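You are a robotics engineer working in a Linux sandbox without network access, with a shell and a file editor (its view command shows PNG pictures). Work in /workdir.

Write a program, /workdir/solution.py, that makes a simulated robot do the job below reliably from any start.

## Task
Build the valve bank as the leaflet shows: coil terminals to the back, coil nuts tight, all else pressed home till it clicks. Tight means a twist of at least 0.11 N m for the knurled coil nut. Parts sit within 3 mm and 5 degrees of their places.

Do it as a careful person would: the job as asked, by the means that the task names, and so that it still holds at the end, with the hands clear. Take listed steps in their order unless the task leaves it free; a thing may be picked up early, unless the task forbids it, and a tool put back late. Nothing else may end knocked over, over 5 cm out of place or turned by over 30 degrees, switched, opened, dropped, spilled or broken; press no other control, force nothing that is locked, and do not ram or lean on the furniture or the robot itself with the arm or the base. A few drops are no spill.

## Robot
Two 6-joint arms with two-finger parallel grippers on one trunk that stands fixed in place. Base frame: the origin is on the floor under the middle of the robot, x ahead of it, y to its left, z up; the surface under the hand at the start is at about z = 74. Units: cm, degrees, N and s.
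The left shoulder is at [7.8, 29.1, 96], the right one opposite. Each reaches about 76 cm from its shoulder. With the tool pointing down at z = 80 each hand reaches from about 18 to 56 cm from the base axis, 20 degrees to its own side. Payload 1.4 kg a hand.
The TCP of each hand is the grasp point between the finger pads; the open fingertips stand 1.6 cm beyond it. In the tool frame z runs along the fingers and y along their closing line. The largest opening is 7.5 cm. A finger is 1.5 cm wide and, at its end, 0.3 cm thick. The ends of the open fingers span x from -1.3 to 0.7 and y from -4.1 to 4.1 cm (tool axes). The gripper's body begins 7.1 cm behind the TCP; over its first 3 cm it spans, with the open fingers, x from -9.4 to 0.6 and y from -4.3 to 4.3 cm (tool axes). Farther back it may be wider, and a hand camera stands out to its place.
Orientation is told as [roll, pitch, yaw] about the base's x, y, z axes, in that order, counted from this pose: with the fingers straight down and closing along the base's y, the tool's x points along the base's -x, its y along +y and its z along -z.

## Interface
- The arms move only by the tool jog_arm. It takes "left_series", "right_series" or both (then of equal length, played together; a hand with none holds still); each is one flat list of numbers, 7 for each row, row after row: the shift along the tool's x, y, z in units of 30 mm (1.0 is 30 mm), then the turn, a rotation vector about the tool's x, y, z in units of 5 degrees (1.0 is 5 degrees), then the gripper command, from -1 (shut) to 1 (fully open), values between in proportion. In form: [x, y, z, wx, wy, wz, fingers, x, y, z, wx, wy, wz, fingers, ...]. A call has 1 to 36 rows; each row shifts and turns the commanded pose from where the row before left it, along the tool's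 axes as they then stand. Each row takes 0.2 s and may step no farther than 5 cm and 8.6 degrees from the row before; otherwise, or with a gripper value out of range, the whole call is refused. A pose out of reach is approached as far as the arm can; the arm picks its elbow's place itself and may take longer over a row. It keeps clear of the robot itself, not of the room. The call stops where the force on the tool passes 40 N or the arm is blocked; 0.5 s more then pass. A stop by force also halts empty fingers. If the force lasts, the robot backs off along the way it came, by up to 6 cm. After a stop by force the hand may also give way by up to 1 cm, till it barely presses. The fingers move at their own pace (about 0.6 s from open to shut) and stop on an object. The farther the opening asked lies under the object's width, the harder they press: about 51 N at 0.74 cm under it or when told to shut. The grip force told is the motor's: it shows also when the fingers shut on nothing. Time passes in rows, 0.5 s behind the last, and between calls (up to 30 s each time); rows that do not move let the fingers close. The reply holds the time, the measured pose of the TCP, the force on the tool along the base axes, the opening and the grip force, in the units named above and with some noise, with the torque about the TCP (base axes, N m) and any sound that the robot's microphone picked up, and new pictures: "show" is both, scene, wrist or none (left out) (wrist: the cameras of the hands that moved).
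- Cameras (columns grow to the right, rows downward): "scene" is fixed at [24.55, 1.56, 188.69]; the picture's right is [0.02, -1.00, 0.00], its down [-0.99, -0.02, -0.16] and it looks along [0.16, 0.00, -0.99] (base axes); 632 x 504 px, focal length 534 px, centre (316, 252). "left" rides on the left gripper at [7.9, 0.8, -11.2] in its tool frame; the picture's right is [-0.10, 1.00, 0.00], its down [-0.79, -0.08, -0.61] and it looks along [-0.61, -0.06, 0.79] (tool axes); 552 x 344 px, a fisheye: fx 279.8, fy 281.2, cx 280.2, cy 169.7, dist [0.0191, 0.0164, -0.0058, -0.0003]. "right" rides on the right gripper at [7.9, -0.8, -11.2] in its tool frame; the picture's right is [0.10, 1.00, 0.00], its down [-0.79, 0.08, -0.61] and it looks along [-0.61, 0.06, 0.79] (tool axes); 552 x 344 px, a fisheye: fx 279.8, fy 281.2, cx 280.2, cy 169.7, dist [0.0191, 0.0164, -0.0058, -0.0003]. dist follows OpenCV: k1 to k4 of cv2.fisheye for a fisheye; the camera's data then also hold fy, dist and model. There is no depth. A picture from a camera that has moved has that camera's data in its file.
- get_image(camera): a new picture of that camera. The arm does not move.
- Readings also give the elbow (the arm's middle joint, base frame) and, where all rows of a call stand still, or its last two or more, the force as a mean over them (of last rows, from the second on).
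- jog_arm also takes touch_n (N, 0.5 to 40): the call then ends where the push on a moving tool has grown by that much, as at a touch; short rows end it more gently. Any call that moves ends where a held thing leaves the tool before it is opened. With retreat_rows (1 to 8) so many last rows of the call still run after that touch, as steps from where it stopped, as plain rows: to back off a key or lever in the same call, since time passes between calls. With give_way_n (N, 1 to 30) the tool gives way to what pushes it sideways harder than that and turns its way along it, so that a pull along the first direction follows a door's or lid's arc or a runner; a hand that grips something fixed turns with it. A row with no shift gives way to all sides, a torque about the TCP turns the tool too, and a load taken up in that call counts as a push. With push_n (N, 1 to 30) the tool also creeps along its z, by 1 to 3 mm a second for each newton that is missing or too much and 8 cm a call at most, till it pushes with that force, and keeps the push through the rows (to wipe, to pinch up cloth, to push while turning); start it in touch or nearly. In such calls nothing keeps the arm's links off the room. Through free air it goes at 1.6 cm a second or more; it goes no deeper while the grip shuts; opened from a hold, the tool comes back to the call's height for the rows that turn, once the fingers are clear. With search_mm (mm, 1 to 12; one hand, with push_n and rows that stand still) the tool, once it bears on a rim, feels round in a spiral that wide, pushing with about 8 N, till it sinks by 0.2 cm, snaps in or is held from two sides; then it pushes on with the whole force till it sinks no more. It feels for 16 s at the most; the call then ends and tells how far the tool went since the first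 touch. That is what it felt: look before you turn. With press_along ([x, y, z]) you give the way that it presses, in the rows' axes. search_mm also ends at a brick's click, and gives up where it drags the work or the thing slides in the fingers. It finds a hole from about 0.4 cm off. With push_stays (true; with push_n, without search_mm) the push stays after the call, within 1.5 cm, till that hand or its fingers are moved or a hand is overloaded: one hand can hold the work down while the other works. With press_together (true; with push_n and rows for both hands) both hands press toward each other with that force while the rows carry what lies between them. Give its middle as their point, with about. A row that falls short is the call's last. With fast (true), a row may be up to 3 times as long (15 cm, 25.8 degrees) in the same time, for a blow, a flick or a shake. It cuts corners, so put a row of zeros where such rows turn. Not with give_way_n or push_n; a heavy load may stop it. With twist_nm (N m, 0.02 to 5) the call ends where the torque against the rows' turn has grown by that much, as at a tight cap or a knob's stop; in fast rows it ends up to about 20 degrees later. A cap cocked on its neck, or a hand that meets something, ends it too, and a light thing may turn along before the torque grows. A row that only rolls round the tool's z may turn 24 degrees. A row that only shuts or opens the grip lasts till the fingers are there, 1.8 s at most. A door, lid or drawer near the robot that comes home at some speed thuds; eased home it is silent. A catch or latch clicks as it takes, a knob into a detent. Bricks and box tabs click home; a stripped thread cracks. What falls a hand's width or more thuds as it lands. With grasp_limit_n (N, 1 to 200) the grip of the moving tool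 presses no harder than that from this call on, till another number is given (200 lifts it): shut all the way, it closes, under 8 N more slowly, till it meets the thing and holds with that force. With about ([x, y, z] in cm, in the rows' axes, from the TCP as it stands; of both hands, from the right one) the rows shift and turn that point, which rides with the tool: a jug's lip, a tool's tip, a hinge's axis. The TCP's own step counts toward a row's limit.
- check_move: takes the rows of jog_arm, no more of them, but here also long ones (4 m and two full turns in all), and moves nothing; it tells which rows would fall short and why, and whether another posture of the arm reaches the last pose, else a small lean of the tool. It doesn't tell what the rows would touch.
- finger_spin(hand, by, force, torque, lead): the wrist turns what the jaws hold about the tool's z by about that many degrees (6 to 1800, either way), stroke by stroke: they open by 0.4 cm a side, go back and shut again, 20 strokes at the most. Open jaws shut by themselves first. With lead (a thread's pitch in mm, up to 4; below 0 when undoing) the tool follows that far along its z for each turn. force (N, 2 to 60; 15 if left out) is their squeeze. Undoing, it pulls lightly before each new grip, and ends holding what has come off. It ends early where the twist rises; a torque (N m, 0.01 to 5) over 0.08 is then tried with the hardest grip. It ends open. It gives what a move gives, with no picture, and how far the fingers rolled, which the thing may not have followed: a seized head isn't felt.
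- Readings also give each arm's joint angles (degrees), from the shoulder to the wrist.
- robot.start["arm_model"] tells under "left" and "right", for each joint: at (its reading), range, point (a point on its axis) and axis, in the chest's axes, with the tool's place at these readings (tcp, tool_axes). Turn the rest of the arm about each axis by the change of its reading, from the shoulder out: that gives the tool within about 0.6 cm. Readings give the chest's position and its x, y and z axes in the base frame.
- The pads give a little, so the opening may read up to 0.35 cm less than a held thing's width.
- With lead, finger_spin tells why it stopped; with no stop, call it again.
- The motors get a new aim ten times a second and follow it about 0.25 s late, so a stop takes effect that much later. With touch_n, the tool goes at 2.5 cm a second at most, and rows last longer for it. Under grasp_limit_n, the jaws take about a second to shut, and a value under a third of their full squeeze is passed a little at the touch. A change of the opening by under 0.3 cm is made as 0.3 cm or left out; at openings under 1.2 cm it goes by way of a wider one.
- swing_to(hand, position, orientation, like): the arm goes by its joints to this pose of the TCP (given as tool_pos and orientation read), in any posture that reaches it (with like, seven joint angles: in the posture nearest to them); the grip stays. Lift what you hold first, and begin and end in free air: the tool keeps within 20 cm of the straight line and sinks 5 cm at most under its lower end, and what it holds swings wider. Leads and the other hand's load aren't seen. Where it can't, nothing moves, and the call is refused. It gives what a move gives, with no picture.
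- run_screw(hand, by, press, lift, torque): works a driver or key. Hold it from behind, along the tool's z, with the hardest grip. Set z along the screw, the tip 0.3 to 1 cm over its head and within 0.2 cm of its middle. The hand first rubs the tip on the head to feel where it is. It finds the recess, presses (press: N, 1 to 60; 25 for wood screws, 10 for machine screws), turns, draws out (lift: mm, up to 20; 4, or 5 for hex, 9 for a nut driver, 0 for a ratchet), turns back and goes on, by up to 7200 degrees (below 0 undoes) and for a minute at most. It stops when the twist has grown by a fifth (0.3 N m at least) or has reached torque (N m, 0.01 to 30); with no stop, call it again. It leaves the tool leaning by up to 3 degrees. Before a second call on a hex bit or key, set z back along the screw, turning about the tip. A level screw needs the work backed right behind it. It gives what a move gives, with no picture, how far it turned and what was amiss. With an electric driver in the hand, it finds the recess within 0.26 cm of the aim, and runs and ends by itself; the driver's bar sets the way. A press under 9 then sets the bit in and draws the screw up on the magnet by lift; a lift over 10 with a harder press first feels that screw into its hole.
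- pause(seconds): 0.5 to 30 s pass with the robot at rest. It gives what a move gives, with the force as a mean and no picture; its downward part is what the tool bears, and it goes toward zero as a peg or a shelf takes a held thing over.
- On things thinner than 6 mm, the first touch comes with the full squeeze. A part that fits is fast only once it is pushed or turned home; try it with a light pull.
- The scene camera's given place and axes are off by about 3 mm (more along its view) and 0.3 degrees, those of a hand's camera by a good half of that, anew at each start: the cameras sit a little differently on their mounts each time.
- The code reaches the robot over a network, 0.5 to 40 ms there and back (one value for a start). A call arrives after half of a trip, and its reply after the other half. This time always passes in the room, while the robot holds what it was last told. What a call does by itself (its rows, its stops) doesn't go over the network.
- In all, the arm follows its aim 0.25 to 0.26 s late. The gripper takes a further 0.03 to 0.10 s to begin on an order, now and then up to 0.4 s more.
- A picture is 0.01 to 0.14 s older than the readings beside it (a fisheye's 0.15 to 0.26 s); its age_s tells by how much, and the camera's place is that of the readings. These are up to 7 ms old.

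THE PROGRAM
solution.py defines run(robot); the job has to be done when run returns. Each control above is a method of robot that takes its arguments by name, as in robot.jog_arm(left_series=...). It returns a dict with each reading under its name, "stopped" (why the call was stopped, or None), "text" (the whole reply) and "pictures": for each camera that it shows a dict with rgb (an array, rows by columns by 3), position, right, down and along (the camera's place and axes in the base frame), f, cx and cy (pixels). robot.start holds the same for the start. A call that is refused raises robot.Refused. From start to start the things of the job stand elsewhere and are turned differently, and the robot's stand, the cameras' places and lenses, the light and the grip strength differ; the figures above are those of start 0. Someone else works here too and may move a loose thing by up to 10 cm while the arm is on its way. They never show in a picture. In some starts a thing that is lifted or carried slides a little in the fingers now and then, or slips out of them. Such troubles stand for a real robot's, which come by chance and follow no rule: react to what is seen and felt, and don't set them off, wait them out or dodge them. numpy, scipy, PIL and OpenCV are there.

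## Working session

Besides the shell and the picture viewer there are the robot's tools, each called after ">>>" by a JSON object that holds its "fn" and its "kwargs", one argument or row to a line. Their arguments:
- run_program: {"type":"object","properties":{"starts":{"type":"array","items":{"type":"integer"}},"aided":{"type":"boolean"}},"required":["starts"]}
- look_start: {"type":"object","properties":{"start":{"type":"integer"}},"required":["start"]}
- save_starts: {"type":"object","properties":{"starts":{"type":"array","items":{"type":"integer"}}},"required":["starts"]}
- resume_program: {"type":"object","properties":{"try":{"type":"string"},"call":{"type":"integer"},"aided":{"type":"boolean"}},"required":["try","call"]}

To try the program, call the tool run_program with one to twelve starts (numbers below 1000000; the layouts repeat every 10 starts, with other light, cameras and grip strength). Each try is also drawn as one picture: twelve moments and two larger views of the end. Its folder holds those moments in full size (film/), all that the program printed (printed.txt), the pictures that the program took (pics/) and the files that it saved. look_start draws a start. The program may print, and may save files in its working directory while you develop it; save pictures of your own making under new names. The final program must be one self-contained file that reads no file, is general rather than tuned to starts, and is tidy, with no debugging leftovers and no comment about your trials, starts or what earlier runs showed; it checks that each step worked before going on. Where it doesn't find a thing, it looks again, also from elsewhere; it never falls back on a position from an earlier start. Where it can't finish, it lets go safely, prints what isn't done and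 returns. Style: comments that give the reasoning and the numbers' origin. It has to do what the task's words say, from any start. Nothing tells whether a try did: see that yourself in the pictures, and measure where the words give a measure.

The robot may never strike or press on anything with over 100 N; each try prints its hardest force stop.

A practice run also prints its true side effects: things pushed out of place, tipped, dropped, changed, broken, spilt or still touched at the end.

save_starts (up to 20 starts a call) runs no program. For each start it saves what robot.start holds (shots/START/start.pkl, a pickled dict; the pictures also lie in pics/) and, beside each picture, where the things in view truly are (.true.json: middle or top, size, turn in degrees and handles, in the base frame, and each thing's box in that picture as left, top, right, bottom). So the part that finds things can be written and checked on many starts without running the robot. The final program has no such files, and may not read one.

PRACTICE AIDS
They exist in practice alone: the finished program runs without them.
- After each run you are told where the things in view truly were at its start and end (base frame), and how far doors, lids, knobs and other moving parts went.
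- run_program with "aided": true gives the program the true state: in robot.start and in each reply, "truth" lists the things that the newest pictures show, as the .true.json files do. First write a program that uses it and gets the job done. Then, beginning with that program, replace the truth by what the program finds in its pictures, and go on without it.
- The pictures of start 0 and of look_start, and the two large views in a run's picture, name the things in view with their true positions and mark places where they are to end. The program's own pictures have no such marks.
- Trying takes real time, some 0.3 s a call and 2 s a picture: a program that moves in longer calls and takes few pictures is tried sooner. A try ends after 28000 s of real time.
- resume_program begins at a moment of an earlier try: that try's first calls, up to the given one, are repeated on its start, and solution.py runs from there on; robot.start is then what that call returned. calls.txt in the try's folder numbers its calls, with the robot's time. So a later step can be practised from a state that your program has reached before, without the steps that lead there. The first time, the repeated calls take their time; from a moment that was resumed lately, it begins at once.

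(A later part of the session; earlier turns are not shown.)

View /workdir/v/m.png

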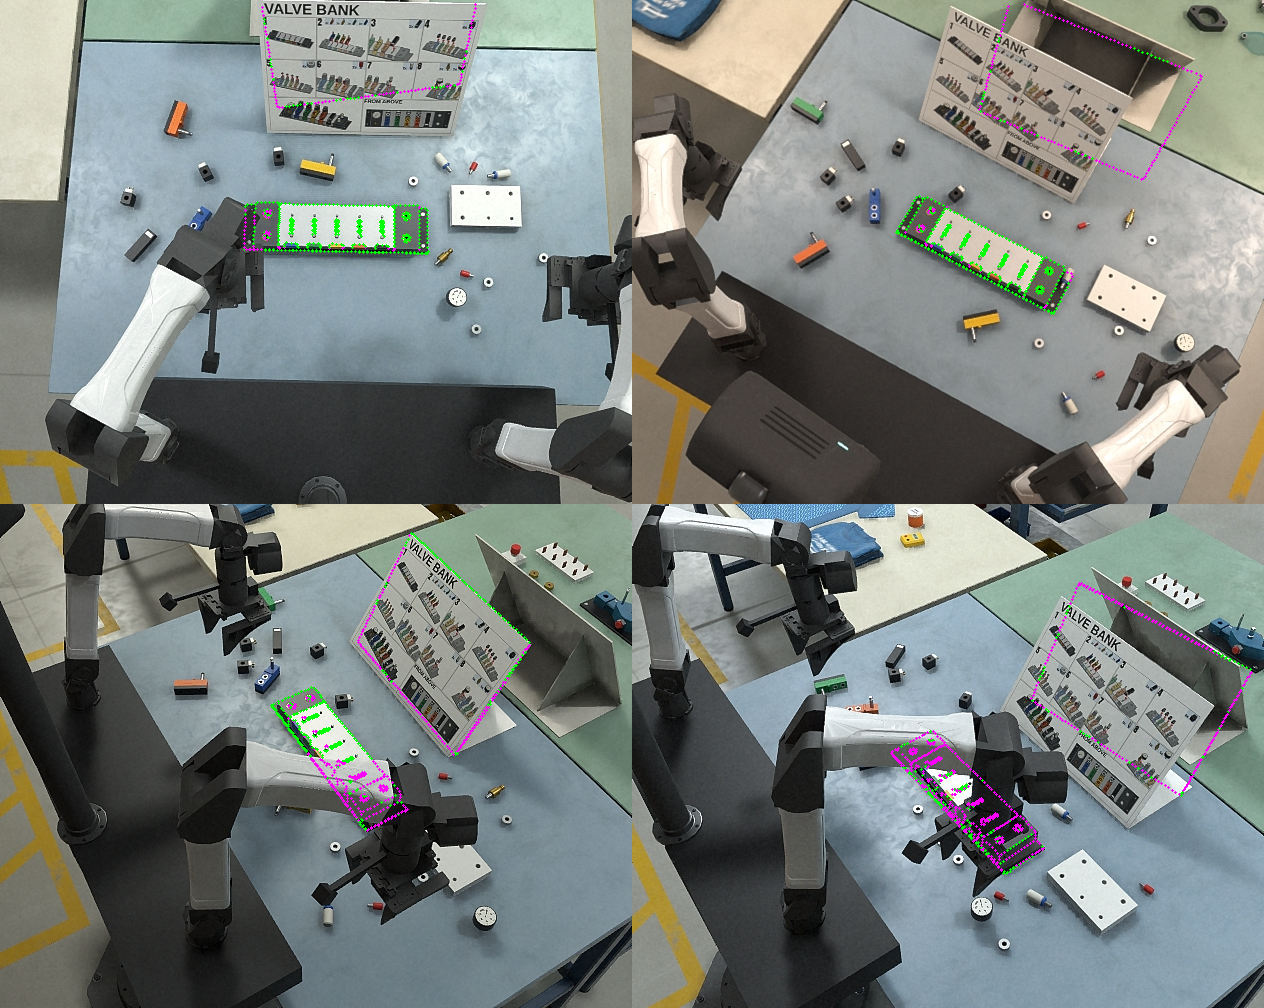

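```bash
cd /workdir; ls; ls src dev; cat src/a_head.py src/b_shape.py
```

```text
dev
pics
runs
shots
solution.py
src
start0
v
dev:
base0.py
cal003.pkl
cal003b.pkl
cam.py
dims.py
e1.py
e2.py
e3.py
e4.py
eng.py
f1.py
f2.py
f3.py
fg.py
kin.py
lib.py
mans.pkl
masks.pkl
md.pkl
md2.pkl
models.py
mont.py
or.py
pd.py
pf.py
plot.py
rec.py
s1.py
show.py
st.py
t1.py
t2.py
t3.py
t4.py
t5.py
t6.py
t7.py
viz.py

src:
a_head.py
b_shape.py
c_see.py
e_arm.py
"""Builds the valve bank of the leaflet with two soft arms and their hand cameras."""
import itertools

import cv2
import numpy as np
from scipy import fft, ndimage
from scipy.spatial import ConvexHull
from scipy.spatial.transform import Rotation

TABLE = 74.0                      # cm, the bench top (task sheet)
EX, EY, EZ = np.eye(3)


# ---------------------------------------------------------------- poses
# A pose is a 4 x 4 matrix in cm; angles are in degrees. Most helpers take stacks of them.

def turn(vector):
    vector = np.asarray(vector, float)
    flat = Rotation.from_rotvec(np.radians(vector.reshape(-1, 3))).as_matrix()
    return flat.reshape(vector.shape[:-1] + (3, 3))


def turn_of(matrix):
    return np.degrees(Rotation.from_matrix(matrix[..., :3, :3]).as_rotvec())


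def pose(rotation=np.eye(3), place=(0, 0, 0)):
    rotation, place = np.asarray(rotation, float), np.asarray(place, float)
    out = np.zeros(np.broadcast_shapes(rotation.shape[:-2], place.shape[:-1]) + (4, 4))
    out[..., :3, :3], out[..., :3, 3], out[..., 3, 3] = rotation, place, 1
    return out


def shift(*xyz):
    return pose(place=xyz[0] if len(xyz) == 1 else xyz)


def spin(axis, angle):
    return pose(turn(np.multiply.outer(angle, axis)))


def inverse(m):
    back = np.swapaxes(m[..., :3, :3], -1, -2)
    return pose(back, -(back @ m[..., :3, 3:])[..., 0])


def carry(m, points):
    """Points of a pose's own frame, in the outer frame."""
    points = np.asarray(points, float)
    return points @ np.swapaxes(m[..., :3, :3], -1, -2) + (m[..., None, :3, 3] if m.ndim > 2 else m[:3, 3])


def gap(a, b):
    """Shift and turn, in the outer axes, that lead from pose a to pose b."""
    return np.r_[b[:3, 3] - a[:3, 3], turn_of(b[:3, :3] @ a[:3, :3].T)]


def moved(m, step):
    """The pose after such a shift and turn."""
    return pose(turn(step[3:]) @ m[:3, :3], m[:3, 3] + step[:3])


def unit(v):
    return v / np.maximum(np.linalg.norm(v, axis=-1, keepdims=True), 1e-9)


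def norm(v):
    return np.linalg.norm(v, axis=-1)


class Snag(Exception):
    """A step did not work out; the caller looks again and tries anew."""



# ---------------------------------------------------------------- shapes
# Typical RGB of each material beside the bench's, and how much its log brightness varies with light and gloss.
PAINTS = {"bench": (140, 165, 190, 0.22), "black": (52, 54, 58, 0.38), "hole": (24, 24, 26, 0.45),
          "grey": (88, 92, 98, 0.3), "white": (218, 222, 224, 0.22), "cream": (190, 192, 186, 0.25),
          "steel": (150, 153, 157, 0.5), "brass": (160, 130, 55, 0.4), "blue": (50, 90, 185, 0.3),
          "green": (50, 140, 75, 0.3), "yellow": (212, 172, 45, 0.28), "orange": (210, 102, 52, 0.28),
          "red": (175, 45, 48, 0.3)}
PAINT = {name: k for k, name in enumerate(PAINTS)}
COLOUR = np.log(np.array([p[:3] for p in PAINTS.values()], np.float32) + 25)
SIDES = [(0, 1, 2), (4, 6, 5), (0, 4, 1), (2, 3, 6), (0, 2, 4), (1, 5, 3)]
RIMS = np.array([(a, a | bit) for a in range(8) for bit in (1, 2, 4) if not a & bit])


def wedge(paint, *levels):
    """A six-sided block between two rectangles, each given as (x range, y range, z)."""
    return paint, np.array([(x, y, z) for xs, ys, z in levels for y in sorted(ys) for x in sorted(xs)], float)


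def box(paint, xs, ys, zs):
    return wedge(paint, (xs, ys, zs[0]), (xs, ys, zs[1]))


def peg(paint, radius, zs, x=0.0, y=0.0):
    return paint, np.array([x, y, radius, *zs], float)


def both(half):
    return -half, half


class Solid:
    """A rigid shape of blocks and upright cylinders."""

    def __init__(self, *pieces):
        blocks, pegs = [[p for p in pieces if p[1].ndim == n] for n in (2, 1)]
        self.paints = np.array([PAINT[p[0]] for p in blocks + pegs])
        self.corners = np.array([p[1] for p in blocks]).reshape(-1, 8, 3)
        self.pegs = np.array([p[1] for p in pegs]).reshape(-1, 5)
        a, b, c = np.moveaxis(self.corners[:, SIDES], 2, 0)
        self.normals = unit(np.cross(c - a, b - a)).reshape(-1, 3)
        self.offsets = (self.normals * a.reshape(-1, 3)).sum(axis=1)
        self.points = np.vstack([self.outline(np.array([99.0, 0, 0]), 0.25)[0], self.corners.reshape(-1, 3)])
        self.middle = (self.points.min(axis=0) + self.points.max(axis=0)) / 2
        self.radius = norm(self.points - self.middle).max() + 0.05

    def cast(self, eyes, rays):
        """Distance to each ray's first hit (inf for none), the paint there and a number for the face."""
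        eyes, rays = np.atleast_2d(eyes), np.where(np.abs(rays) < 1e-7, 1e-7, rays)
        rate = (rays @ self.normals.T).reshape(len(rays), -1, 6) + 1e-12
        reach = (self.offsets - eyes @ self.normals.T).reshape(len(eyes), -1, 6) / rate
        entry = np.where(rate < 0, reach, -np.inf)
        near, face, far = entry.max(axis=2), entry.argmax(axis=2), np.where(rate > 0, reach, np.inf).min(axis=2)
        off, flat = eyes[:, None, :2] - self.pegs[:, :2], (rays[:, :2] ** 2).sum(axis=1)[:, None]
        along = off[..., 0] * rays[:, :1] + off[..., 1] * rays[:, 1:2]
        square = along ** 2 - flat * ((off ** 2).sum(axis=2) - self.pegs[:, 2] ** 2)
        root = np.sqrt(np.maximum(square, 0))
        low, high = [(self.pegs[:, k] - eyes[:, 2:]) / rays[:, 2:] for k in (3, 4)]
        mantle, lid = np.where(square > 0, (-along - root) / flat, np.inf), np.minimum(low, high)
        near, face = np.hstack([near, np.maximum(mantle, lid)]), np.hstack([face, mantle > lid])
        far = np.hstack([far, np.minimum((root - along) / flat, np.maximum(low, high))])
        near[(near > far) | (near < 0)] = np.inf
        piece, ray = near.argmin(axis=1), np.arange(len(rays))
        return near[ray, piece], self.paints[piece], face[ray, piece]

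    def outline(self, eye, step):
        """Points and directions along all edges, and along the cylinders' contours as seen from the eye."""
        ends, points, ways = [self.corners[:, RIMS].reshape(-1, 2, 3)], [], []
        for x, y, radius, low, high in self.pegs:
            angle = np.linspace(0, 2 * np.pi, max(8, int(2 * np.pi * radius / step)), endpoint=False) + 0.1
            ring = np.column_stack([np.cos(angle), np.sin(angle), 0 * angle])
            for z in (low, high) if high - low > 0.05 else (high,):
                points.append(ring * radius + [x, y, z])
                ways.append(np.cross(EZ, ring))
            spread = np.arccos(radius / max(np.hypot(eye[0] - x, eye[1] - y), radius))
            angles = np.arctan2(eye[1] - y, eye[0] - x) + np.array([spread, -spread])
            ends.append([[(x + radius * np.cos(a), y + radius * np.sin(a), z) for z in (low, high)] for a in angles])
        ends = np.vstack(ends)
        span = ends[:, 1] - ends[:, 0]
        counts = np.where(norm(span) < 0.12, 0, np.maximum(norm(span) // step, 1)).astype(int)
        line = np.repeat(np.arange(len(ends)), counts)
        share = (np.arange(len(line)) - (np.cumsum(counts) - counts)[line] + 0.5) / counts[line]
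        return np.vstack(points + [ends[line, 0] + span[line] * share[:, None]]), np.vstack(ways + [unit(span[line])])


def trace(things, eye, rays):
    """As Solid.cast, for a list of (solid, pose) and rays from one eye; the bench lies behind it all."""
    best, paints, faces = np.full(len(rays), np.inf), np.zeros(len(rays), int), np.full(len(rays), -1)
    for solid, place in things:
        to = carry(place, solid.middle) - eye
        close = np.flatnonzero(to @ to - (rays @ to) ** 2 < solid.radius ** 2)
        for some in np.array_split(close, len(close) // 4000 + 1) if len(close) else []:
            far, paint, face = solid.cast(carry(inverse(place), eye), rays[some] @ place[:3, :3])
            wins = far < best[some]
            best[some[wins]], paints[some[wins]], faces[some[wins]] = far[wins], paint[wins], face[wins]
    return best, paints, faces


# All sizes were measured by fitting these shapes to close-up pictures. Each frame is that of the finished
# bank: x to the back, y to the left, z up from the thing's underside.
DECK, PIN, END_PORT = 3.4, 0.8, (2.38, 14.78)                # the manifold's top, its pins, its end ports
BODY, TUBE, TIP, FRONT_PORT = 2.8, 2.4, 6.0, -2.7            # a valve's top, its tube's place and tip, its port
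COIL, NUT = 2.6, 1.2                                         # heights
COLOURS = ["blue", "green", "yellow", "orange", "black"]     # the stations from the left, as the leaflet shows
STATIONS = [9.6, 4.8, 0.0, -4.8, -9.6]


def manifold_shape():
    pieces = [box("white", both(4.54), both(12.32), (0.4, DECK)), box("black", both(5.01), both(19.93), (0, 0.4))]
    for side in (1, -1):
        pieces.append(box("grey", both(4.73), (side * 12.32, side * 17.54), (0.4, DECK + 0.02)))
        for x in both(END_PORT[0]):
            pieces += [peg("brass", 0.82, (DECK, DECK + 0.03), x, side * END_PORT[1]),
                       peg("hole", 0.5, (DECK, DECK + 0.035), x, side * END_PORT[1])]
    for paint, y in zip(COLOURS, STATIONS):
        pieces += [peg("black", 0.34, (DECK, DECK + 0.01), x - 0.05, y) for x in (-1, 0, 1)]
        pieces += [peg("steel", 0.4, (DECK, DECK + PIN), -2.34, y), peg("steel", 0.25, (DECK, DECK + 0.66), 2.05, y),
                   box(paint, (-4.55, -3.95), (y - 1.4, y + 1.4), (DECK - 2.21, DECK + 0.01))]
    return Solid(*pieces)


def valve_shape(paint):
    ports = [peg(ring, radius, (BODY, BODY + rise), x) for x in (FRONT_PORT, -0.8)
             for ring, radius, rise in (("white", 0.67, 0.01), ("hole", 0.39, 0.02))]
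    return Solid(box("black", both(3.8), both(1.1), (0, 0.9)), box(paint, both(3.8), both(1.1), (0.9, BODY)),
                 box(paint, (0.47, 1.0), both(1.08), (BODY, 3.1)), peg("steel", 0.39, (BODY, 5.3), TUBE),
                 peg("steel", 0.36, (5.3, TIP), TUBE), *ports)


def turned_shape(*steps):
    """A stack of cylinders, each given as paint, radius and the height of its top."""
    return Solid(*[peg(paint, radius, (low, high)) for (paint, radius, high), low in zip(steps, [0] + [s[2] for s in steps])])


def finger_shape(width):
    """The two wedge fingers at an opening, in the tool's frame."""
    # Place along z, the far edge's x, and the thickness; the camera's side is flat, at x = 0.63.
    levels = [(-6.3, -6.0, 2.4), (-5.11, -4.87, 2.3), (-1.1, -2.52, 0.67), (1.46, -0.63, 0.245)]
    return Solid(*[wedge("black", *[((x, 0.63), (side * width / 2, side * (width / 2 + thick)), z) for z, x, thick in pair])
                   for side in (1, -1) for pair in zip(levels, levels[1:])])


RAIL = Solid(box("black", (-9.4, 1.2), both(5.0), (-12.0, -6.3)))


class Kind:
    """A kind of thing: its shape, and its poses at rest, each with its middle over the origin.

    downs are the ways, in its own frame, that may point down; the first few (usual) are the common ones.
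    """

    def __init__(self, name, solid, downs=(-EZ,), usual=1, round_=False):
        self.name, self.solid, self.usual, self.round = name, solid, usual, round_
        self.rests = []
        for down in unit(np.array(downs, float)):
            axis = np.cross(EZ, down) if abs(down[2]) < 0.999 else EX
            rest = spin(unit(axis), np.degrees(np.arccos(-down[2])))
            middle, low = carry(rest, solid.middle), carry(rest, solid.points)[:, 2].min()
            self.rests.append(shift(-middle[0], -middle[1], -low) @ rest)


MANIFOLD = Kind("manifold", manifold_shape())
RACK = Kind("rack", Solid(box("white", both(4.35), both(7.5), (0, 2.0)),
                          *[peg("grey", 0.4, (2.0, 2.01), x, y) for x in both(2.68) for y in (-5.25, 0, 5.25)]))
LEAFLET = Kind("leaflet", Solid(wedge("cream", ((0, 0.4), both(21.0), 0), ((12.5, 12.9), both(21.0), 27.0))))
VALVES = [Kind(c + " valve", valve_shape(c), [-EZ, EY, -EY, EX, -EX, (-3.2, 0, 5.85)], 3) for c in COLOURS[:4]]
PLATE = Kind("plate", Solid(box("black", both(3.8), both(1.1), (0, 1.78)), box("white", (-3.45, -2.62), both(0.81), (1.78, 1.79))),
             [-EZ, EY, -EY, EZ, EX, -EX])
COILS = Kind("coil", Solid(box("black", both(1.3), both(1.07), (0.03, 2.55)), peg("hole", 0.47, (2.55, 2.56)),
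                           peg("hole", 0.47, (0.02, 0.03)), box("white", (1.3, 2.08), both(0.76), (0.8, 2.54)),
                           *[box("brass", (2.08, 2.68), (y - 0.05, y + 0.05), (1.35, 1.87)) for y in both(0.4)]),
             [-EZ, EY, -EY, EZ, -EX])
NUTS = Kind("nut", Solid(peg("steel", 1.0, (0, NUT)), peg("hole", 0.41, (-0.01, NUT + 0.01))), [-EZ, EX], round_=True)
STOPPERS = Kind("stopper", turned_shape(("steel", 0.28, 1.08), ("red", 0.63, 2.8)), [EX, EZ, -EZ], round_=True)
SILENCERS = Kind("silencer", turned_shape(("steel", 0.39, 1.25), ("blue", 0.84, 1.76), ("cream", 0.86, 4.6)), [EX, EZ, -EZ], round_=True)
NIPPLE = Kind("nipple", turned_shape(("steel", 0.39, 1.3), ("brass", 0.85, 3.05), ("brass", 0.51, 3.75), ("brass", 0.38, 4.15),
                                     ("brass", 0.47, 4.85)), [EX, -EZ], round_=True)
GAUGE = Kind("gauge", turned_shape(("steel", 0.39, 2.25), ("black", 1.95, 4.17), ("white", 1.78, 4.18)),
             [-EZ, (2.25, 0, -1.56), EX, EZ], 2, round_=True)
KINDS = VALVES + [PLATE, COILS, NUTS, STOPPERS, SILENCERS, NIPPLE, GAUGE]
```

```bash
cd /workdir; cat src/c_see.py src/e_arm.py
```

```text
# ---------------------------------------------------------------- pictures

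class Picture:
    """A picture and its camera (pinhole or fisheye)."""

    def __init__(self, data, camera=None):
        self.rgb = data["rgb"]
        axes = Rotation.from_matrix(np.column_stack([data["right"], data["down"], data["along"]]))
        self.pose = pose(axes.as_matrix(), data["position"]) if camera is None else camera
        self.focal = np.array([data["f"], data.get("fy", data["f"])])
        self.centre = np.array([data["cx"], data["cy"]]) - 0.5
        self.bend = np.array(data["dist"]) if data.get("model") == "fisheye" else None
        self.blurred = {}

    def stretch(self, angle):
        return 1 + angle ** 2 * np.polyval(self.bend[::-1], angle ** 2)

    def pixels(self, points):
        """Pixels of points in the camera's frame."""
        if self.bend is None:
            return points[..., :2] / points[..., 2:] * self.focal + self.centre
        angle = np.arctan2(norm(points[..., :2]), points[..., 2])[..., None]
        return unit(points[..., :2]) * angle * self.stretch(angle) * self.focal + self.centre

    def project(self, points):
        return self.pixels(carry(inverse(self.pose), points))

    def rays(self, pixels):
        """Directions of pixels in the camera's frame."""
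        flat = (np.asarray(pixels, float) - self.centre) / self.focal
        if self.bend is None:
            return unit(np.concatenate([flat, np.ones_like(flat[..., :1])], axis=-1))
        angle = radius = norm(flat)[..., None]
        for _ in range(4):
            angle = radius / self.stretch(angle)
        return np.concatenate([unit(flat) * np.sin(angle), np.cos(angle)], axis=-1)

    def on_level(self, pixels, z):
        way = self.rays(pixels) @ self.pose[:3, :3].T
        return self.pose[:3, 3] + way * (z - self.pose[2, 3]) / way[..., 2:]

    def smooth(self, sigma):
        if sigma not in self.blurred:
            self.blurred[sigma] = cv2.GaussianBlur(self.rgb.astype(np.float32), (0, 0), sigma)
        return self.blurred[sigma]


def sample(image, pixels):
    """Interpolated values of an image at an array of pixels."""
    flat = pixels.reshape(-1, 2).astype(np.float32)
    grid = np.resize(flat, (len(flat) // 512 + 1, 512, 2))
    out = cv2.remap(image, grid[..., 0], grid[..., 1], cv2.INTER_LINEAR, borderMode=cv2.BORDER_REPLICATE)
    return out.reshape((-1,) + image.shape[2:])[:len(flat)].reshape(pixels.shape[:-1] + image.shape[2:])



class Edges:
    """The visible edges of some things in a picture: points, pixels, normals and expected changes of colour."""

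    def __init__(self, picture, things, others, spacing):
        eye, points, ways = picture.pose[:3, 3], [], []
        for solid, place in things:
            local = carry(inverse(place), eye)
            p, w = solid.outline(local, spacing * norm(solid.points - local).min() / picture.focal[0])
            points.append(carry(place, p))
            ways.append(w @ place[:3, :3].T)
        points, ways, scene = np.vstack(points), np.vstack(ways), things + others
        pixels = picture.project(points)
        keep = ((pixels > 4) & (pixels < np.array(picture.rgb.shape[1::-1]) - 5)).all(axis=1)
        self.in_frame = keep.sum()
        keep[keep] = trace(scene, eye, unit(points[keep] - eye))[0] > norm(points[keep] - eye) - 0.06
        points, pixels = points[keep], pixels[keep]
        normals = unit((picture.project(points + 0.01 * ways[keep]) - pixels)[:, ::-1] * [-1, 1])
        (far_a, a, face_a), (far_b, b, face_b), (_, before, _), (_, beyond, _) = [
            trace(scene, eye, picture.rays(pixels + k * normals) @ picture.pose[:3, :3].T) for k in (-1.3, 1.3, -4, 4)]
        change = COLOUR[b] - COLOUR[a]
        # Steel mirrors its surroundings and may look lighter or darker than what lies beside it.
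        sure = (norm(change) > 0.45) & (((a != PAINT["steel"]) & (b != PAINT["steel"])) | (norm(change) > 1.7))
        crease = (face_a != face_b) | (np.abs(np.minimum(far_a, 999) - np.minimum(far_b, 999)) > 0.5)
        # An edge right beside something nearer, or a faint one beside a bold one, would be taken for that.
        keep = np.abs(np.minimum(far_a, far_b) - norm(points - eye)) < 0.7
        keep &= sure | (((a != b) | crease) & (before == a) & (beyond == b))
        self.points, self.pixels, self.normals = points[keep], pixels[keep], normals[keep]
        self.sure, self.change = sure[keep], unit(change[keep])

    def response(self, steps):
        """How well colour steps (edges by places by RGB) match what each edge should show."""
        return np.where(self.sure[:, None], np.einsum("esc,ec->es", steps, self.change), 0.7 * norm(steps))

    def measure(self, picture, reach):
        """Pixels along each normal to the best matching edge within reach, and its strength from 0 to 1."""
        along = np.arange(-reach - 1, reach + 1.01, 0.5)
        lines = self.pixels[:, None] + along[:, None] * self.normals[:, None]
        aside = (self.normals[:, ::-1] * [-1, 1])[:, None]
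        values = sum(sample(picture.smooth(0.6), lines + k * aside) for k in (-1, 0, 1)) / 3
        r = self.response((values[:, 4:] - values[:, :-4]) / (values.mean(axis=1, keepdims=True) + 25))
        peaks = (r[:, 1:-1] >= r[:, :-2]) & (r[:, 1:-1] > r[:, 2:])
        merit = peaks * np.sqrt(np.maximum(r[:, 1:-1], 0)) * np.exp(-0.75 * (along[3:-3] / reach) ** 2)
        best, edge = merit.argmax(axis=1) + 1, np.arange(len(r))
        before, top, after = r[edge, best - 1], r[edge, best], r[edge, best + 1]
        offsets = along[best + 2] + 0.25 * (before - after) / np.minimum(before - 2 * top + after, -1e-6)
        strength = np.clip((top - 0.04) / 0.25, 0, 1) * (merit.max(axis=1) > 0)
        return np.where(strength > 0, offsets, 0), strength

    def vote(self, picture, reach):
        """As measure, but for the shift and turn of the whole outline that matches best."""
        logs = np.log(picture.smooth(1.5) + 25)
        slopes = [cv2.Sobel(logs, -1, 1, 0) / 8, cv2.Sobel(logs, -1, 0, 1) / 8]
        grid = np.arange(-reach, reach + 0.1, 2.0)
        shifts = np.stack(np.meshgrid(grid, grid), axis=-1).reshape(-1, 2)
        swirl = (self.pixels - self.pixels.mean(axis=0))[:, ::-1] * [-1, 1]
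        best, turns = (-np.inf, None), int(0.07 * norm(swirl).mean() * min(1, reach / 30) / 3)
        for k in range(-turns, turns + 1):
            moves = shifts + (swirl * 3 * k / norm(swirl).mean())[:, None]
            steps = sum(sample(slopes[a], self.pixels[:, None] + moves) * self.normals[:, a, None, None] for a in (0, 1))
            votes = np.clip(self.response(steps), -0.1, 0.12) * np.where(self.sure, 1, 0.5)[:, None]
            score = votes.mean(axis=0) * (1 - 0.15 * (norm(shifts) / reach) ** 2)
            if score.max() > best[0]:
                best = score.max(), moves[:, score.argmax()]
        return (best[1] * self.normals).sum(axis=1), np.ones(len(self.pixels))


def spread(*sigmas, axes=np.eye(3)):
    """Weight matrix of a pose that is known to so many cm and degrees along the given axes."""
    frame = np.kron(np.eye(2), axes[:3, :3])
    return frame @ np.diag(np.array(sigmas, float) ** -2) @ frame.T


class Fit:
    """Moves a rigid group of things about a centre until its edges match a picture.

    prior weighs the way from where it was expected; reach is how many pixels off it may be.
    Gives the motion, the weight of what was seen, and the share of the edges that matched.
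    """

    def __init__(self, picture, things, others, centre, prior, reach=10, spacing=4):
        self.motion, self.weight, self.share, self.count = np.eye(4), np.zeros((6, 6)), 0.0, 0
        step, fine = np.zeros(6), [4, 2.5, 2]

        def motion(s):
            return moved(shift(centre), s) @ shift(-centre)

        for stage, width in enumerate(([reach, 7] if reach > 20 else [reach] if reach > 4 else []) + fine):
            voting = stage == 0 and reach > 4
            edges = Edges(picture, [(s, self.motion @ p) for s, p in things], others, spacing * (1 + voting * reach / 30))
            if len(edges.points) < 10:
                return
            offsets, strength = (edges.vote if voting else edges.measure)(picture, width)
            points, goal = carry(inverse(self.motion), edges.points), edges.pixels + offsets[:, None] * edges.normals
            for k in range(5):
                misses = np.array([((picture.project(carry(motion(step + d), points)) - goal) * edges.normals).sum(axis=1)
                                   for d in np.vstack([np.zeros(6), 1e-3 * np.eye(6)])])
                miss, slope = misses[0], (misses[1:] - misses[0]).T / 1e-3
                # Neighbouring points err alike, so each counts as if it were good to 1.5 px only.
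                trust = strength / 2.25 / (1 + (miss / (99 if voting else max(0.6, width / 2 * 0.7 ** k))) ** 2) ** 2
                self.weight = slope.T @ (slope * trust[:, None])
                damping = np.diag([4, 4, 4, 1, 1, 1.0]) * voting
                step = step - np.linalg.solve(self.weight + prior + damping, slope.T @ (trust * miss) + prior @ step)
            self.motion = motion(step)
        self.step, self.edges, self.matched = step, edges, strength * (np.abs(miss) < 1)
        self.share, self.count = self.matched.mean(), len(miss)


def lattice(centre, half, pitch):
    """Level grid of points, rows along x, reaching at least half cm each way."""
    steps = np.arange(-int(half / pitch), int(half / pitch) + 1) * pitch
    return np.stack(np.meshgrid(steps, steps, [0.0], indexing="ij"), axis=-1)[:, :, 0] + centre


def tone(logs):
    """Brightness, and two colour differences that shade hardly changes."""
    return logs.mean(axis=-1), np.stack([logs[..., 0] - logs[..., 1], logs[..., 2] - logs[..., 1]], axis=-1)


class Finder:
    """Finds things that rest on the bench by the colours that a picture shows against the known ones."""

    def __init__(self, picture, known, bench):
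        self.picture, self.known, self.bench, self.eye = picture, known, bench, picture.pose[:3, 3]
        # The bare bench serves as the grey card for this picture's exposure and colour cast.
        spots = picture.on_level(lattice([picture.centre[0], picture.centre[1], 0], 310, 10)[..., :2], TABLE).reshape(-1, 3)
        spots = spots[self.in_view(spots) & bench(spots)]
        spots = spots[np.isinf(trace(known, self.eye, unit(spots - self.eye))[0])]
        seen = sample(picture.smooth(1.0), picture.project(spots)) if len(spots) > 20 else [PAINTS["bench"][:3]]
        self.gain = np.float32(PAINTS["bench"][:3] / np.median(seen, axis=0))

    def in_view(self, points):
        pixels = self.picture.project(points)
        return ((pixels > 1) & (pixels < np.array(self.picture.rgb.shape[1::-1]) - 2)).all(axis=-1)

    def evidence(self, points, top):
        """Log odds, for each paint, that a point shows it rather than what is known to lie there."""
        light, hue = tone(np.log(sample(self.picture.smooth(0.5), self.picture.project(points)) * self.gain + 25))
        likely = []
        for (*_, gloss), mean_light, mean_hue in zip(PAINTS.values(), *tone(COLOUR)):
            # Shade and sheen wash a colour out, but hardly shift it sideways.
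            way = unit(mean_hue + 1e-4)
            along, across = 0.04 + 0.16 * norm(mean_hue), 0.03 + 0.06 * norm(mean_hue)
            far = (((light - mean_light) / gloss) ** 2 + ((hue - mean_hue) @ way / along) ** 2
                   + ((hue - mean_hue) @ (way[::-1] * [1, -1]) / across) ** 2)
            likely.append((1 + far / 6) ** -4.5 / (gloss * along * across) + 2.0)
        likely, rays = np.array(likely, np.float32), unit(points - self.eye)
        far, paint, _ = [a.reshape(light.shape) for a in trace(self.known, self.eye, rays.reshape(-1, 3))]
        behind = np.take_along_axis(likely, paint[None], axis=0)[0]
        behind = np.where(np.isinf(far), behind, np.maximum(behind, 0.5 * likely.max(axis=0)))
        likely[0] = behind
        odds = np.log(likely / (0.9 * behind + 0.1 * likely[1:].mean(axis=0)))
        hidden = np.isfinite(far) & (self.eye[2] + np.minimum(far, 999) * rays[..., 2] > top)
        foot = self.eye + rays * ((TABLE - self.eye[2]) / rays[..., 2:])
        return np.clip(odds, -3, 4) * (self.in_view(points) & ~hidden & self.bench(foot))

    def search(self, kind, around, reach, rests=None, yaws=None):
        """The best pose within reach of a spot, with its score (log odds times cm²) and that score per cm²."""
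        solid, best = kind.solid, (-np.inf, 0.0, None)
        pitch = solid.radius ** 0.7 / 7.5
        for k in range(len(kind.rests)) if rests is None else rests:
            rest = kind.rests[k]
            height = carry(rest, solid.points)[:, 2].max()
            centre = np.array([around[0], around[1], TABLE + height / 2])
            tries = np.arange(0, 360, 7.5 if solid.radius > 2.5 else 15) if yaws is None else yaws
            poses = shift(around[0], around[1], TABLE) @ spin(EZ, np.array(tries[:1] if kind.round and abs(rest[2, 2]) > 0.99 else tries, float)) @ rest
            tips = carry(poses, solid.points[::7]) - self.eye
            half = min(np.abs(self.eye + tips * (centre[2] - self.eye[2]) / tips[..., 2:] - centre).max() + 3 * pitch, 3 * solid.radius)
            rays = unit(lattice(centre, half, pitch) - self.eye)
            size, back = len(rays), inverse(poses)
            far, paints, _ = solid.cast(np.repeat(carry(back, self.eye[None])[:, 0], size ** 2, axis=0),
                                        (rays.reshape(-1, 3) @ poses[:, :3, :3]).reshape(-1, 3))
            inside, paints = np.isfinite(far).reshape(-1, size, size), paints.reshape(-1, size, size)
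            paints = np.where(inside, paints, np.where(ndimage.maximum_filter(inside, (1, 5, 5)), 0, -1))
            used = np.unique(paints[paints >= 0])
            odds = self.evidence(lattice(centre, half + reach, pitch), TABLE + 0.8 * height)[used]
            shape, count = (fft.next_fast_len(odds.shape[1]),) * 2, odds.shape[1] - size + 1
            masks = (paints[:, None] == used[:, None, None]).astype(np.float32)
            scores = fft.irfft2((fft.rfft2(odds.astype(np.float32), shape) * fft.rfft2(masks, shape).conj()).sum(axis=1), shape)
            # An uncommon way of lying has to match clearly better than a common one.
            scores = scores[:, :count, :count] * pitch ** 2 * (1 if k < kind.usual or rests is not None else 0.85)
            yaw, i, j = np.unravel_index(scores.argmax(), scores.shape)
            if scores.max() > best[0]:
                offset = (np.array([i, j]) - (count - 1) / 2) * pitch
                best = scores.max(), scores.max() / max(inside[yaw].sum() * pitch ** 2, 1), shift(*offset, 0) @ poses[yaw]
        return best

    def candidates(self, kinds, centre, reach, most):
        """Things of these kinds anywhere within reach, best first: (score, score per cm², pose, kind)."""
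        points = lattice([centre[0], centre[1], TABLE + 1.2], reach, 0.3)
        odds, found = np.maximum(self.evidence(points, TABLE + 3), 0), []
        for kind in kinds:
            # Seeds are the spots richest in the kind's most telling paint.
            paint = [p for p in kind.solid.paints if norm(tone(COLOUR[p])[1]) > 0.3 and kind is not COILS] or [kind.solid.paints[0]]
            rich = ndimage.gaussian_filter(odds[PAINT["white"] if kind is GAUGE else paint[0]], kind.solid.radius / 1.2)
            peaks = np.argwhere((rich == ndimage.maximum_filter(rich, 5)) & (rich > 0.12))
            for i, j in sorted(peaks, key=lambda p: -rich[tuple(p)])[:most(kind)]:
                found.append((*self.search(kind, points[i, j], 1.0 + kind.solid.radius / 3), kind))
        return sorted(found, key=lambda f: -f[0])

# ---------------------------------------------------------------- the arms
# Link lengths, from robot.start["arm_model"]: the shoulder is 2 cm off the first joint's axis,
# then come the upper arm, the cranked forearm, the wrist link and the TCP, 4.41 cm off the roll axis.
SHOULDER, UPPER, FORE, WRIST = 2.0, 26.4, np.array([24.5, 6.0]), 7.4
TCP = pose([[0, 0, 1], [0, 1, 0], [-1, 0, 0]], [16.63, 0, -4.41])
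DOWN = pose(np.diag([-1.0, 1.0, -1.0]))             # the tool pose that reads [0, 0, 0]
JOINTS = [0, 1, 3, 4, 5, 6]                         # the third of the seven readings is a dummy
# Degrees by which each joint stops short of its aim (friction), and its droop, as the readings show them.
STICK = np.array([0.30, 1.55, 1.05, 0.75, 0.85, 0.95])
DROOP = np.array([0.0, 0.1, 0.5, -0.2, 0.1, 0.0])
# Share of that lag by which a link trails its own motor, as the hand camera shows it.
GIVE = np.array([0.50, 0.06, 0.05, 0.18, 0.25, 0.52])
PARK = np.array([95.0, -5.0, 105.0, 75.0, 0.0, 0.0])   # pointing sideways, out of the scene camera's way


class Arm:
    """One arm: kinematics, moves that allow for friction, and a running estimate of its true pose.

    Joint angles are kept with the signs of the right arm and with the wrist's 90 degrees taken off.
    """

    def __init__(self, robot, side):
        self.robot, self.side = robot, side
        model, chest = robot.start["arm_model"][side], np.array(robot.start["chest position"])
        mirror = np.sign(model["axis"][0][2])
        self.signs = np.array([mirror, 1, 1, 1, -mirror, mirror])
        self.zero = np.array([0, 0, 0, 0, 90.0, 0])
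        self.limits = np.sort((np.array(model["range"])[JOINTS].T - self.zero) * self.signs, axis=0)
        self.base = chest + [model["point"][0][0], model["point"][0][1], model["point"][1][2]]
        self.outward = np.sign(self.base[1])
        self.grip, self.held, self.q = 1.0, None, None
        # Unknowns of the true pose and their spread: 6 joint offsets, sag of three joints, GIVE's error,
        # the shoulder's place, the camera's mount, and a remainder that holds only near the last look.
        self.spread = np.r_[1.0, 1.0, 1.5, 2.0, 1.5, 3.0, [0.08, 0.15, 0.5], [0.15, 0.04, 0.04, 0.1, 0.15, 0.15],
                            [0.6] * 3, [0.15] * 3, [0.2] * 3, [0.12] * 3, [0.25] * 3]
        self.errors, self.doubt = np.zeros(len(self.spread)), np.diag(self.spread ** 2)
        self.note(robot.start)
        self.aim = self.q.copy()
        self.aim_pose = self.read.copy()
        self.mount = inverse(self.read) @ Picture(robot.start["pictures"][side]).pose

    def frames(self, q):
        """Poses of the six joints and of the TCP."""
        q = np.asarray(q, float)
        out = [shift(self.base) @ spin(EZ, q[..., 0])]
        for link, axis, angle in (((SHOULDER, 0, 0), EY, q[..., 1]), ((0, 0, UPPER), EY, q[..., 2] - 90),
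                                  ((FORE[0], 0, FORE[1]), EY, q[..., 3]), ((WRIST, 0, 0), EZ, q[..., 4]),
                                  ((0, 0, 0), EX, q[..., 5])):
            out.append(out[-1] @ pose(turn(np.multiply.outer(angle, axis)), link))
        return out + [out[-1] @ TCP]

    def forward(self, q):
        return self.frames(q)[-1]

    def jacobian(self, q):
        """cm and degrees at the TCP for each degree of each joint."""
        frames = np.array(self.frames(q))
        axes = frames[np.arange(6), :3, [2, 1, 1, 1, 2, 0]]
        return np.vstack([np.radians(np.cross(axes, frames[6, :3, 3] - frames[:6, :3, 3])).T, axes.T])

    def solve(self, tool):
        """Joint angles (elbow up) for TCP poses; NaN where the arm is too short."""
        hand = tool @ inverse(TCP)
        wrist = hand[..., :3, 3] - self.base
        q1 = np.degrees(np.arctan2(wrist[..., 1], wrist[..., 0]))
        r = turn(np.multiply.outer(-q1, EZ)) @ hand[..., :3, :3]
        pitch = np.arctan2(-r[..., 2, 0], r[..., 0, 0])
        q5 = np.degrees(np.arcsin(np.clip(r[..., 1, 0], -1, 1)))
        q6 = np.degrees(np.arctan2(-r[..., 1, 2], r[..., 1, 1]))
        out = norm(wrist[..., :2]) - SHOULDER - WRIST * np.cos(pitch)
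        up = wrist[..., 2] + WRIST * np.sin(pitch)
        fore, crank = norm(FORE), np.arctan2(FORE[0], FORE[1])
        cosine = (out ** 2 + up ** 2 - UPPER ** 2 - fore ** 2) / (2 * UPPER * fore)
        bend = np.arccos(np.where(np.abs(cosine) < 1, cosine, np.nan))
        q2 = np.degrees(np.arctan2(out, up) - np.arctan2(fore * np.sin(bend), UPPER + fore * np.cos(bend)))
        q3 = np.degrees(bend - crank) + 90
        return np.stack([q1, q2, q3, np.degrees(pitch) - q2 - q3 + 90, q5, q6], axis=-1)

    def room(self, q):
        """Degrees left to the nearest joint limit; the elbow's is where it is nearly straight."""
        low = np.maximum(self.limits[0], [-125, -30, 20, -88, -70, -118])
        high = np.minimum(self.limits[1], [125, 118, 150, 88, 70, 118])
        return np.nan_to_num(np.minimum(q - low, high - q), nan=-99).min(axis=-1)

    # -- the true pose

    def bias(self, q, errors):
        """What the links' angles have beyond the readings; the sag grows with each joint's lever."""
        reach = np.radians(np.cumsum(q[..., 1:4], axis=-1))
        lever = np.stack([9 * np.sin(reach[..., 0]) + 5 * np.sin(reach[..., 1]), 5 * np.sin(reach[..., 1]),
                          np.sin(reach[..., 2])], axis=-1)
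        out = np.broadcast_to(errors[:6], q.shape).copy()
        out[..., 1:4] += (errors[6:9] + [0.06, 0.1, 0.5]) * lever
        return out

    def true_pose(self, q, lag=0.0, errors=None):
        e = self.errors if errors is None else errors
        tool = self.forward(q + self.bias(q, e) + (GIVE + e[9:15]) * np.clip(lag, -1.6, 1.6))
        return pose(turn(e[27:30]) @ tool[..., :3, :3], tool[..., :3, 3] + e[15:18] + e[24:27])

    def lens(self, errors=None):
        """The camera in the tool's frame."""
        return moved(self.mount, (self.errors if errors is None else errors)[18:24])

    @property
    def tool(self):
        return self.true_pose(self.q, self.q - self.aim)

    def joints_for(self, tool):
        """The readings at which the tool truly has this pose."""
        e = self.errors
        links = self.solve(pose(turn(-e[27:30]) @ tool[..., :3, :3], tool[..., :3, 3] - e[15:18] - e[24:27]))
        return links - self.bias(links - self.bias(links, e), e)

    def learn(self, seen, weight):
        """Kalman update from a camera pose that a picture gave; weight is its inverse covariance."""
        def camera(e):
            return self.true_pose(self.q, self.q - self.aim, e) @ self.lens(e)
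        e, noise = self.errors, np.linalg.inv(weight + 1e-4 * np.eye(6))
        for _ in range(2):
            now = camera(e)
            slope = np.array([gap(now, camera(e + 1e-3 * d)) for d in np.eye(len(e))]).T / 1e-3
            gain = self.doubt @ slope.T @ np.linalg.inv(slope @ self.doubt @ slope.T + noise)
            e = self.errors + gain @ (gap(now, seen) + slope @ (e - self.errors))
        self.errors, self.doubt = e, self.doubt - gain @ slope @ self.doubt

    def note(self, reply):
        """Takes in a reply's readings."""
        self.reply, side = reply, self.side
        self.width = reply[side + "_grip_width"]
        rotation = Rotation.from_euler("xyz", reply[side + "_orientation"], degrees=True).as_matrix()
        self.read = pose(rotation, reply[side + "_tool_pos"]) @ DOWN
        q = (np.array(reply[side + "_joint angles"])[JOINTS] - self.zero) * self.signs
        # The joints are told to 0.1 degree only; the pose, told to 0.1 mm, refines them.
        slope, trust = self.jacobian(q), np.diag([9.0, 9, 9, 1, 1, 1])
        q = q + np.linalg.solve(slope.T @ trust @ slope + np.eye(6), slope.T @ trust @ gap(self.forward(q), self.read))
        if self.q is not None:
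            # The remainder fades over some 20 degrees of joint travel.
            keep = np.ones(len(self.errors))
            keep[24:] = np.exp(-norm(q - self.q) / 20)
            self.errors = self.errors * keep
            self.doubt = self.doubt * np.outer(keep, keep) + np.diag(self.spread ** 2 * (1 - keep ** 2))
        self.q = q

    # -- moving

    def send(self, aims, grip=None, rest=0, **options):
        """Plays joint aims as rows, then rest rows that stand still."""
        self.grip = self.grip if grip is None else grip
        rows, poses = [], [self.aim_pose]
        for tool in list(self.forward(np.array(aims))) if len(aims) else []:
            step = inverse(poses[-1]) @ tool
            rows.append(np.r_[step[:3, 3] / 3, turn_of(step) / 5, self.grip])
            poses.append(tool)
        rows += [np.r_[np.zeros(6), self.grip]] * rest
        poses += poses[-1:] * rest
        for first in range(0, len(rows), 36):
            series = [round(float(v), 5) for row in rows[first:first + 36] for v in row]
            self.note(self.robot.jog_arm(**{self.side + "_series": series}, **options))
            text = self.reply["text"]
            if self.reply["stopped"] or "commanded pose is now" in text or "out of reach" in text:
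                self.aim, self.aim_pose = self.q.copy(), self.read.copy()
                break
            self.aim_pose = poses[min(first + 36, len(rows))]
            self.aim = self.solve(self.aim_pose)
        return self.reply

    def follow(self, path, speed=4.0, **options):
        """Runs through joint postures, leading each joint by its friction. speed is in cm a row."""
        aims, q, lead = [], self.q, self.aim - self.q
        for goal in path:
            probe = self.forward(np.linspace(q, goal, 7))
            length = 6 * max(norm(np.diff(probe[:, :3, 3], axis=0)).max() / speed,
                             norm(turn_of(inverse(probe[:-1]) @ probe[1:])).max() / min(2 * speed, 7.0))
            count = max(1, int(np.ceil(length)))
            # A joint that hardly has to move is left as it is.
            lead = np.where(np.abs(goal - q) > 0.15, STICK * np.sign(goal - q) - DROOP, lead)
            aims += list(np.linspace(q, goal, count + 1)[1:] + lead)
            q = goal
        return self.send(self.paced(aims), **options)

    def paced(self, aims):
        """The aims within the joints' ranges and split into steps that a row may take."""
        out = [self.aim]
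        for aim in np.clip(aims, np.maximum(self.limits[0] + 0.5, [-180, -90, 16, -90, -90, -180]), self.limits[1] - 0.5):
            step = gap(*self.forward(np.array([out[-1], aim])))
            count = int(max(norm(step[:3]) / 4.7, norm(step[3:]) / 8.1)) + 1
            out += list(np.linspace(out[-1], aim, count + 1)[1:])
        return out[1:]

    def line(self, goal, step=1.0):
        """Joint postures along the straight line to a true TCP pose."""
        start = self.true_pose(self.q)
        way = gap(start, goal)
        count = int(max(norm(way[:3]) / step, norm(way[3:]) / (8 * step))) + 1
        path = self.joints_for(np.array([moved(start, way * k / count) for k in range(1, count + 1)]))
        if self.room(path).min() < -3:
            raise Snag("out of reach")
        return path

    def settle(self, goal, within=0.06, tries=6):
        """Creeps up on a true TCP pose: the joints stick, so each try adds what is still missing."""
        for _ in range(tries):
            miss = gap(self.tool, goal)
            if norm(miss[:3]) < within and norm(miss[3:]) < 12 * within:
                break
            slope, trust = self.jacobian(self.q), np.diag([1, 1, 1, 0.01, 0.01, 0.01])
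            step = np.linalg.solve(slope.T @ trust @ slope + 2e-3 * np.eye(6), slope.T @ trust @ miss)
            loaded = (self.aim - self.q + DROOP) * np.sign(step)
            slack = np.maximum(0.7 * STICK - loaded, 0) * (np.abs(step) > [0.05, 0.12, 0.15, 0.15, 0.12, 0.3])
            self.send(self.paced([self.aim + step + slack * np.sign(step)]), rest=1)
        return gap(self.tool, goal)

    def fingers(self, width, **options):
        """Opens to a width in cm, or shuts for 0."""
        return self.send([], grip=float(np.clip(width / 3.75 - 1, -1, 1)), rest=4, **options)

    def look(self):
        """A picture at rest, with the best estimate of the camera's pose."""
        self.send([], rest=2, show="wrist")
        if self.side not in self.reply["pictures"]:
            self.note(self.robot.get_image(camera=self.side))
        return Picture(self.reply["pictures"][self.side], self.tool @ self.lens())
```

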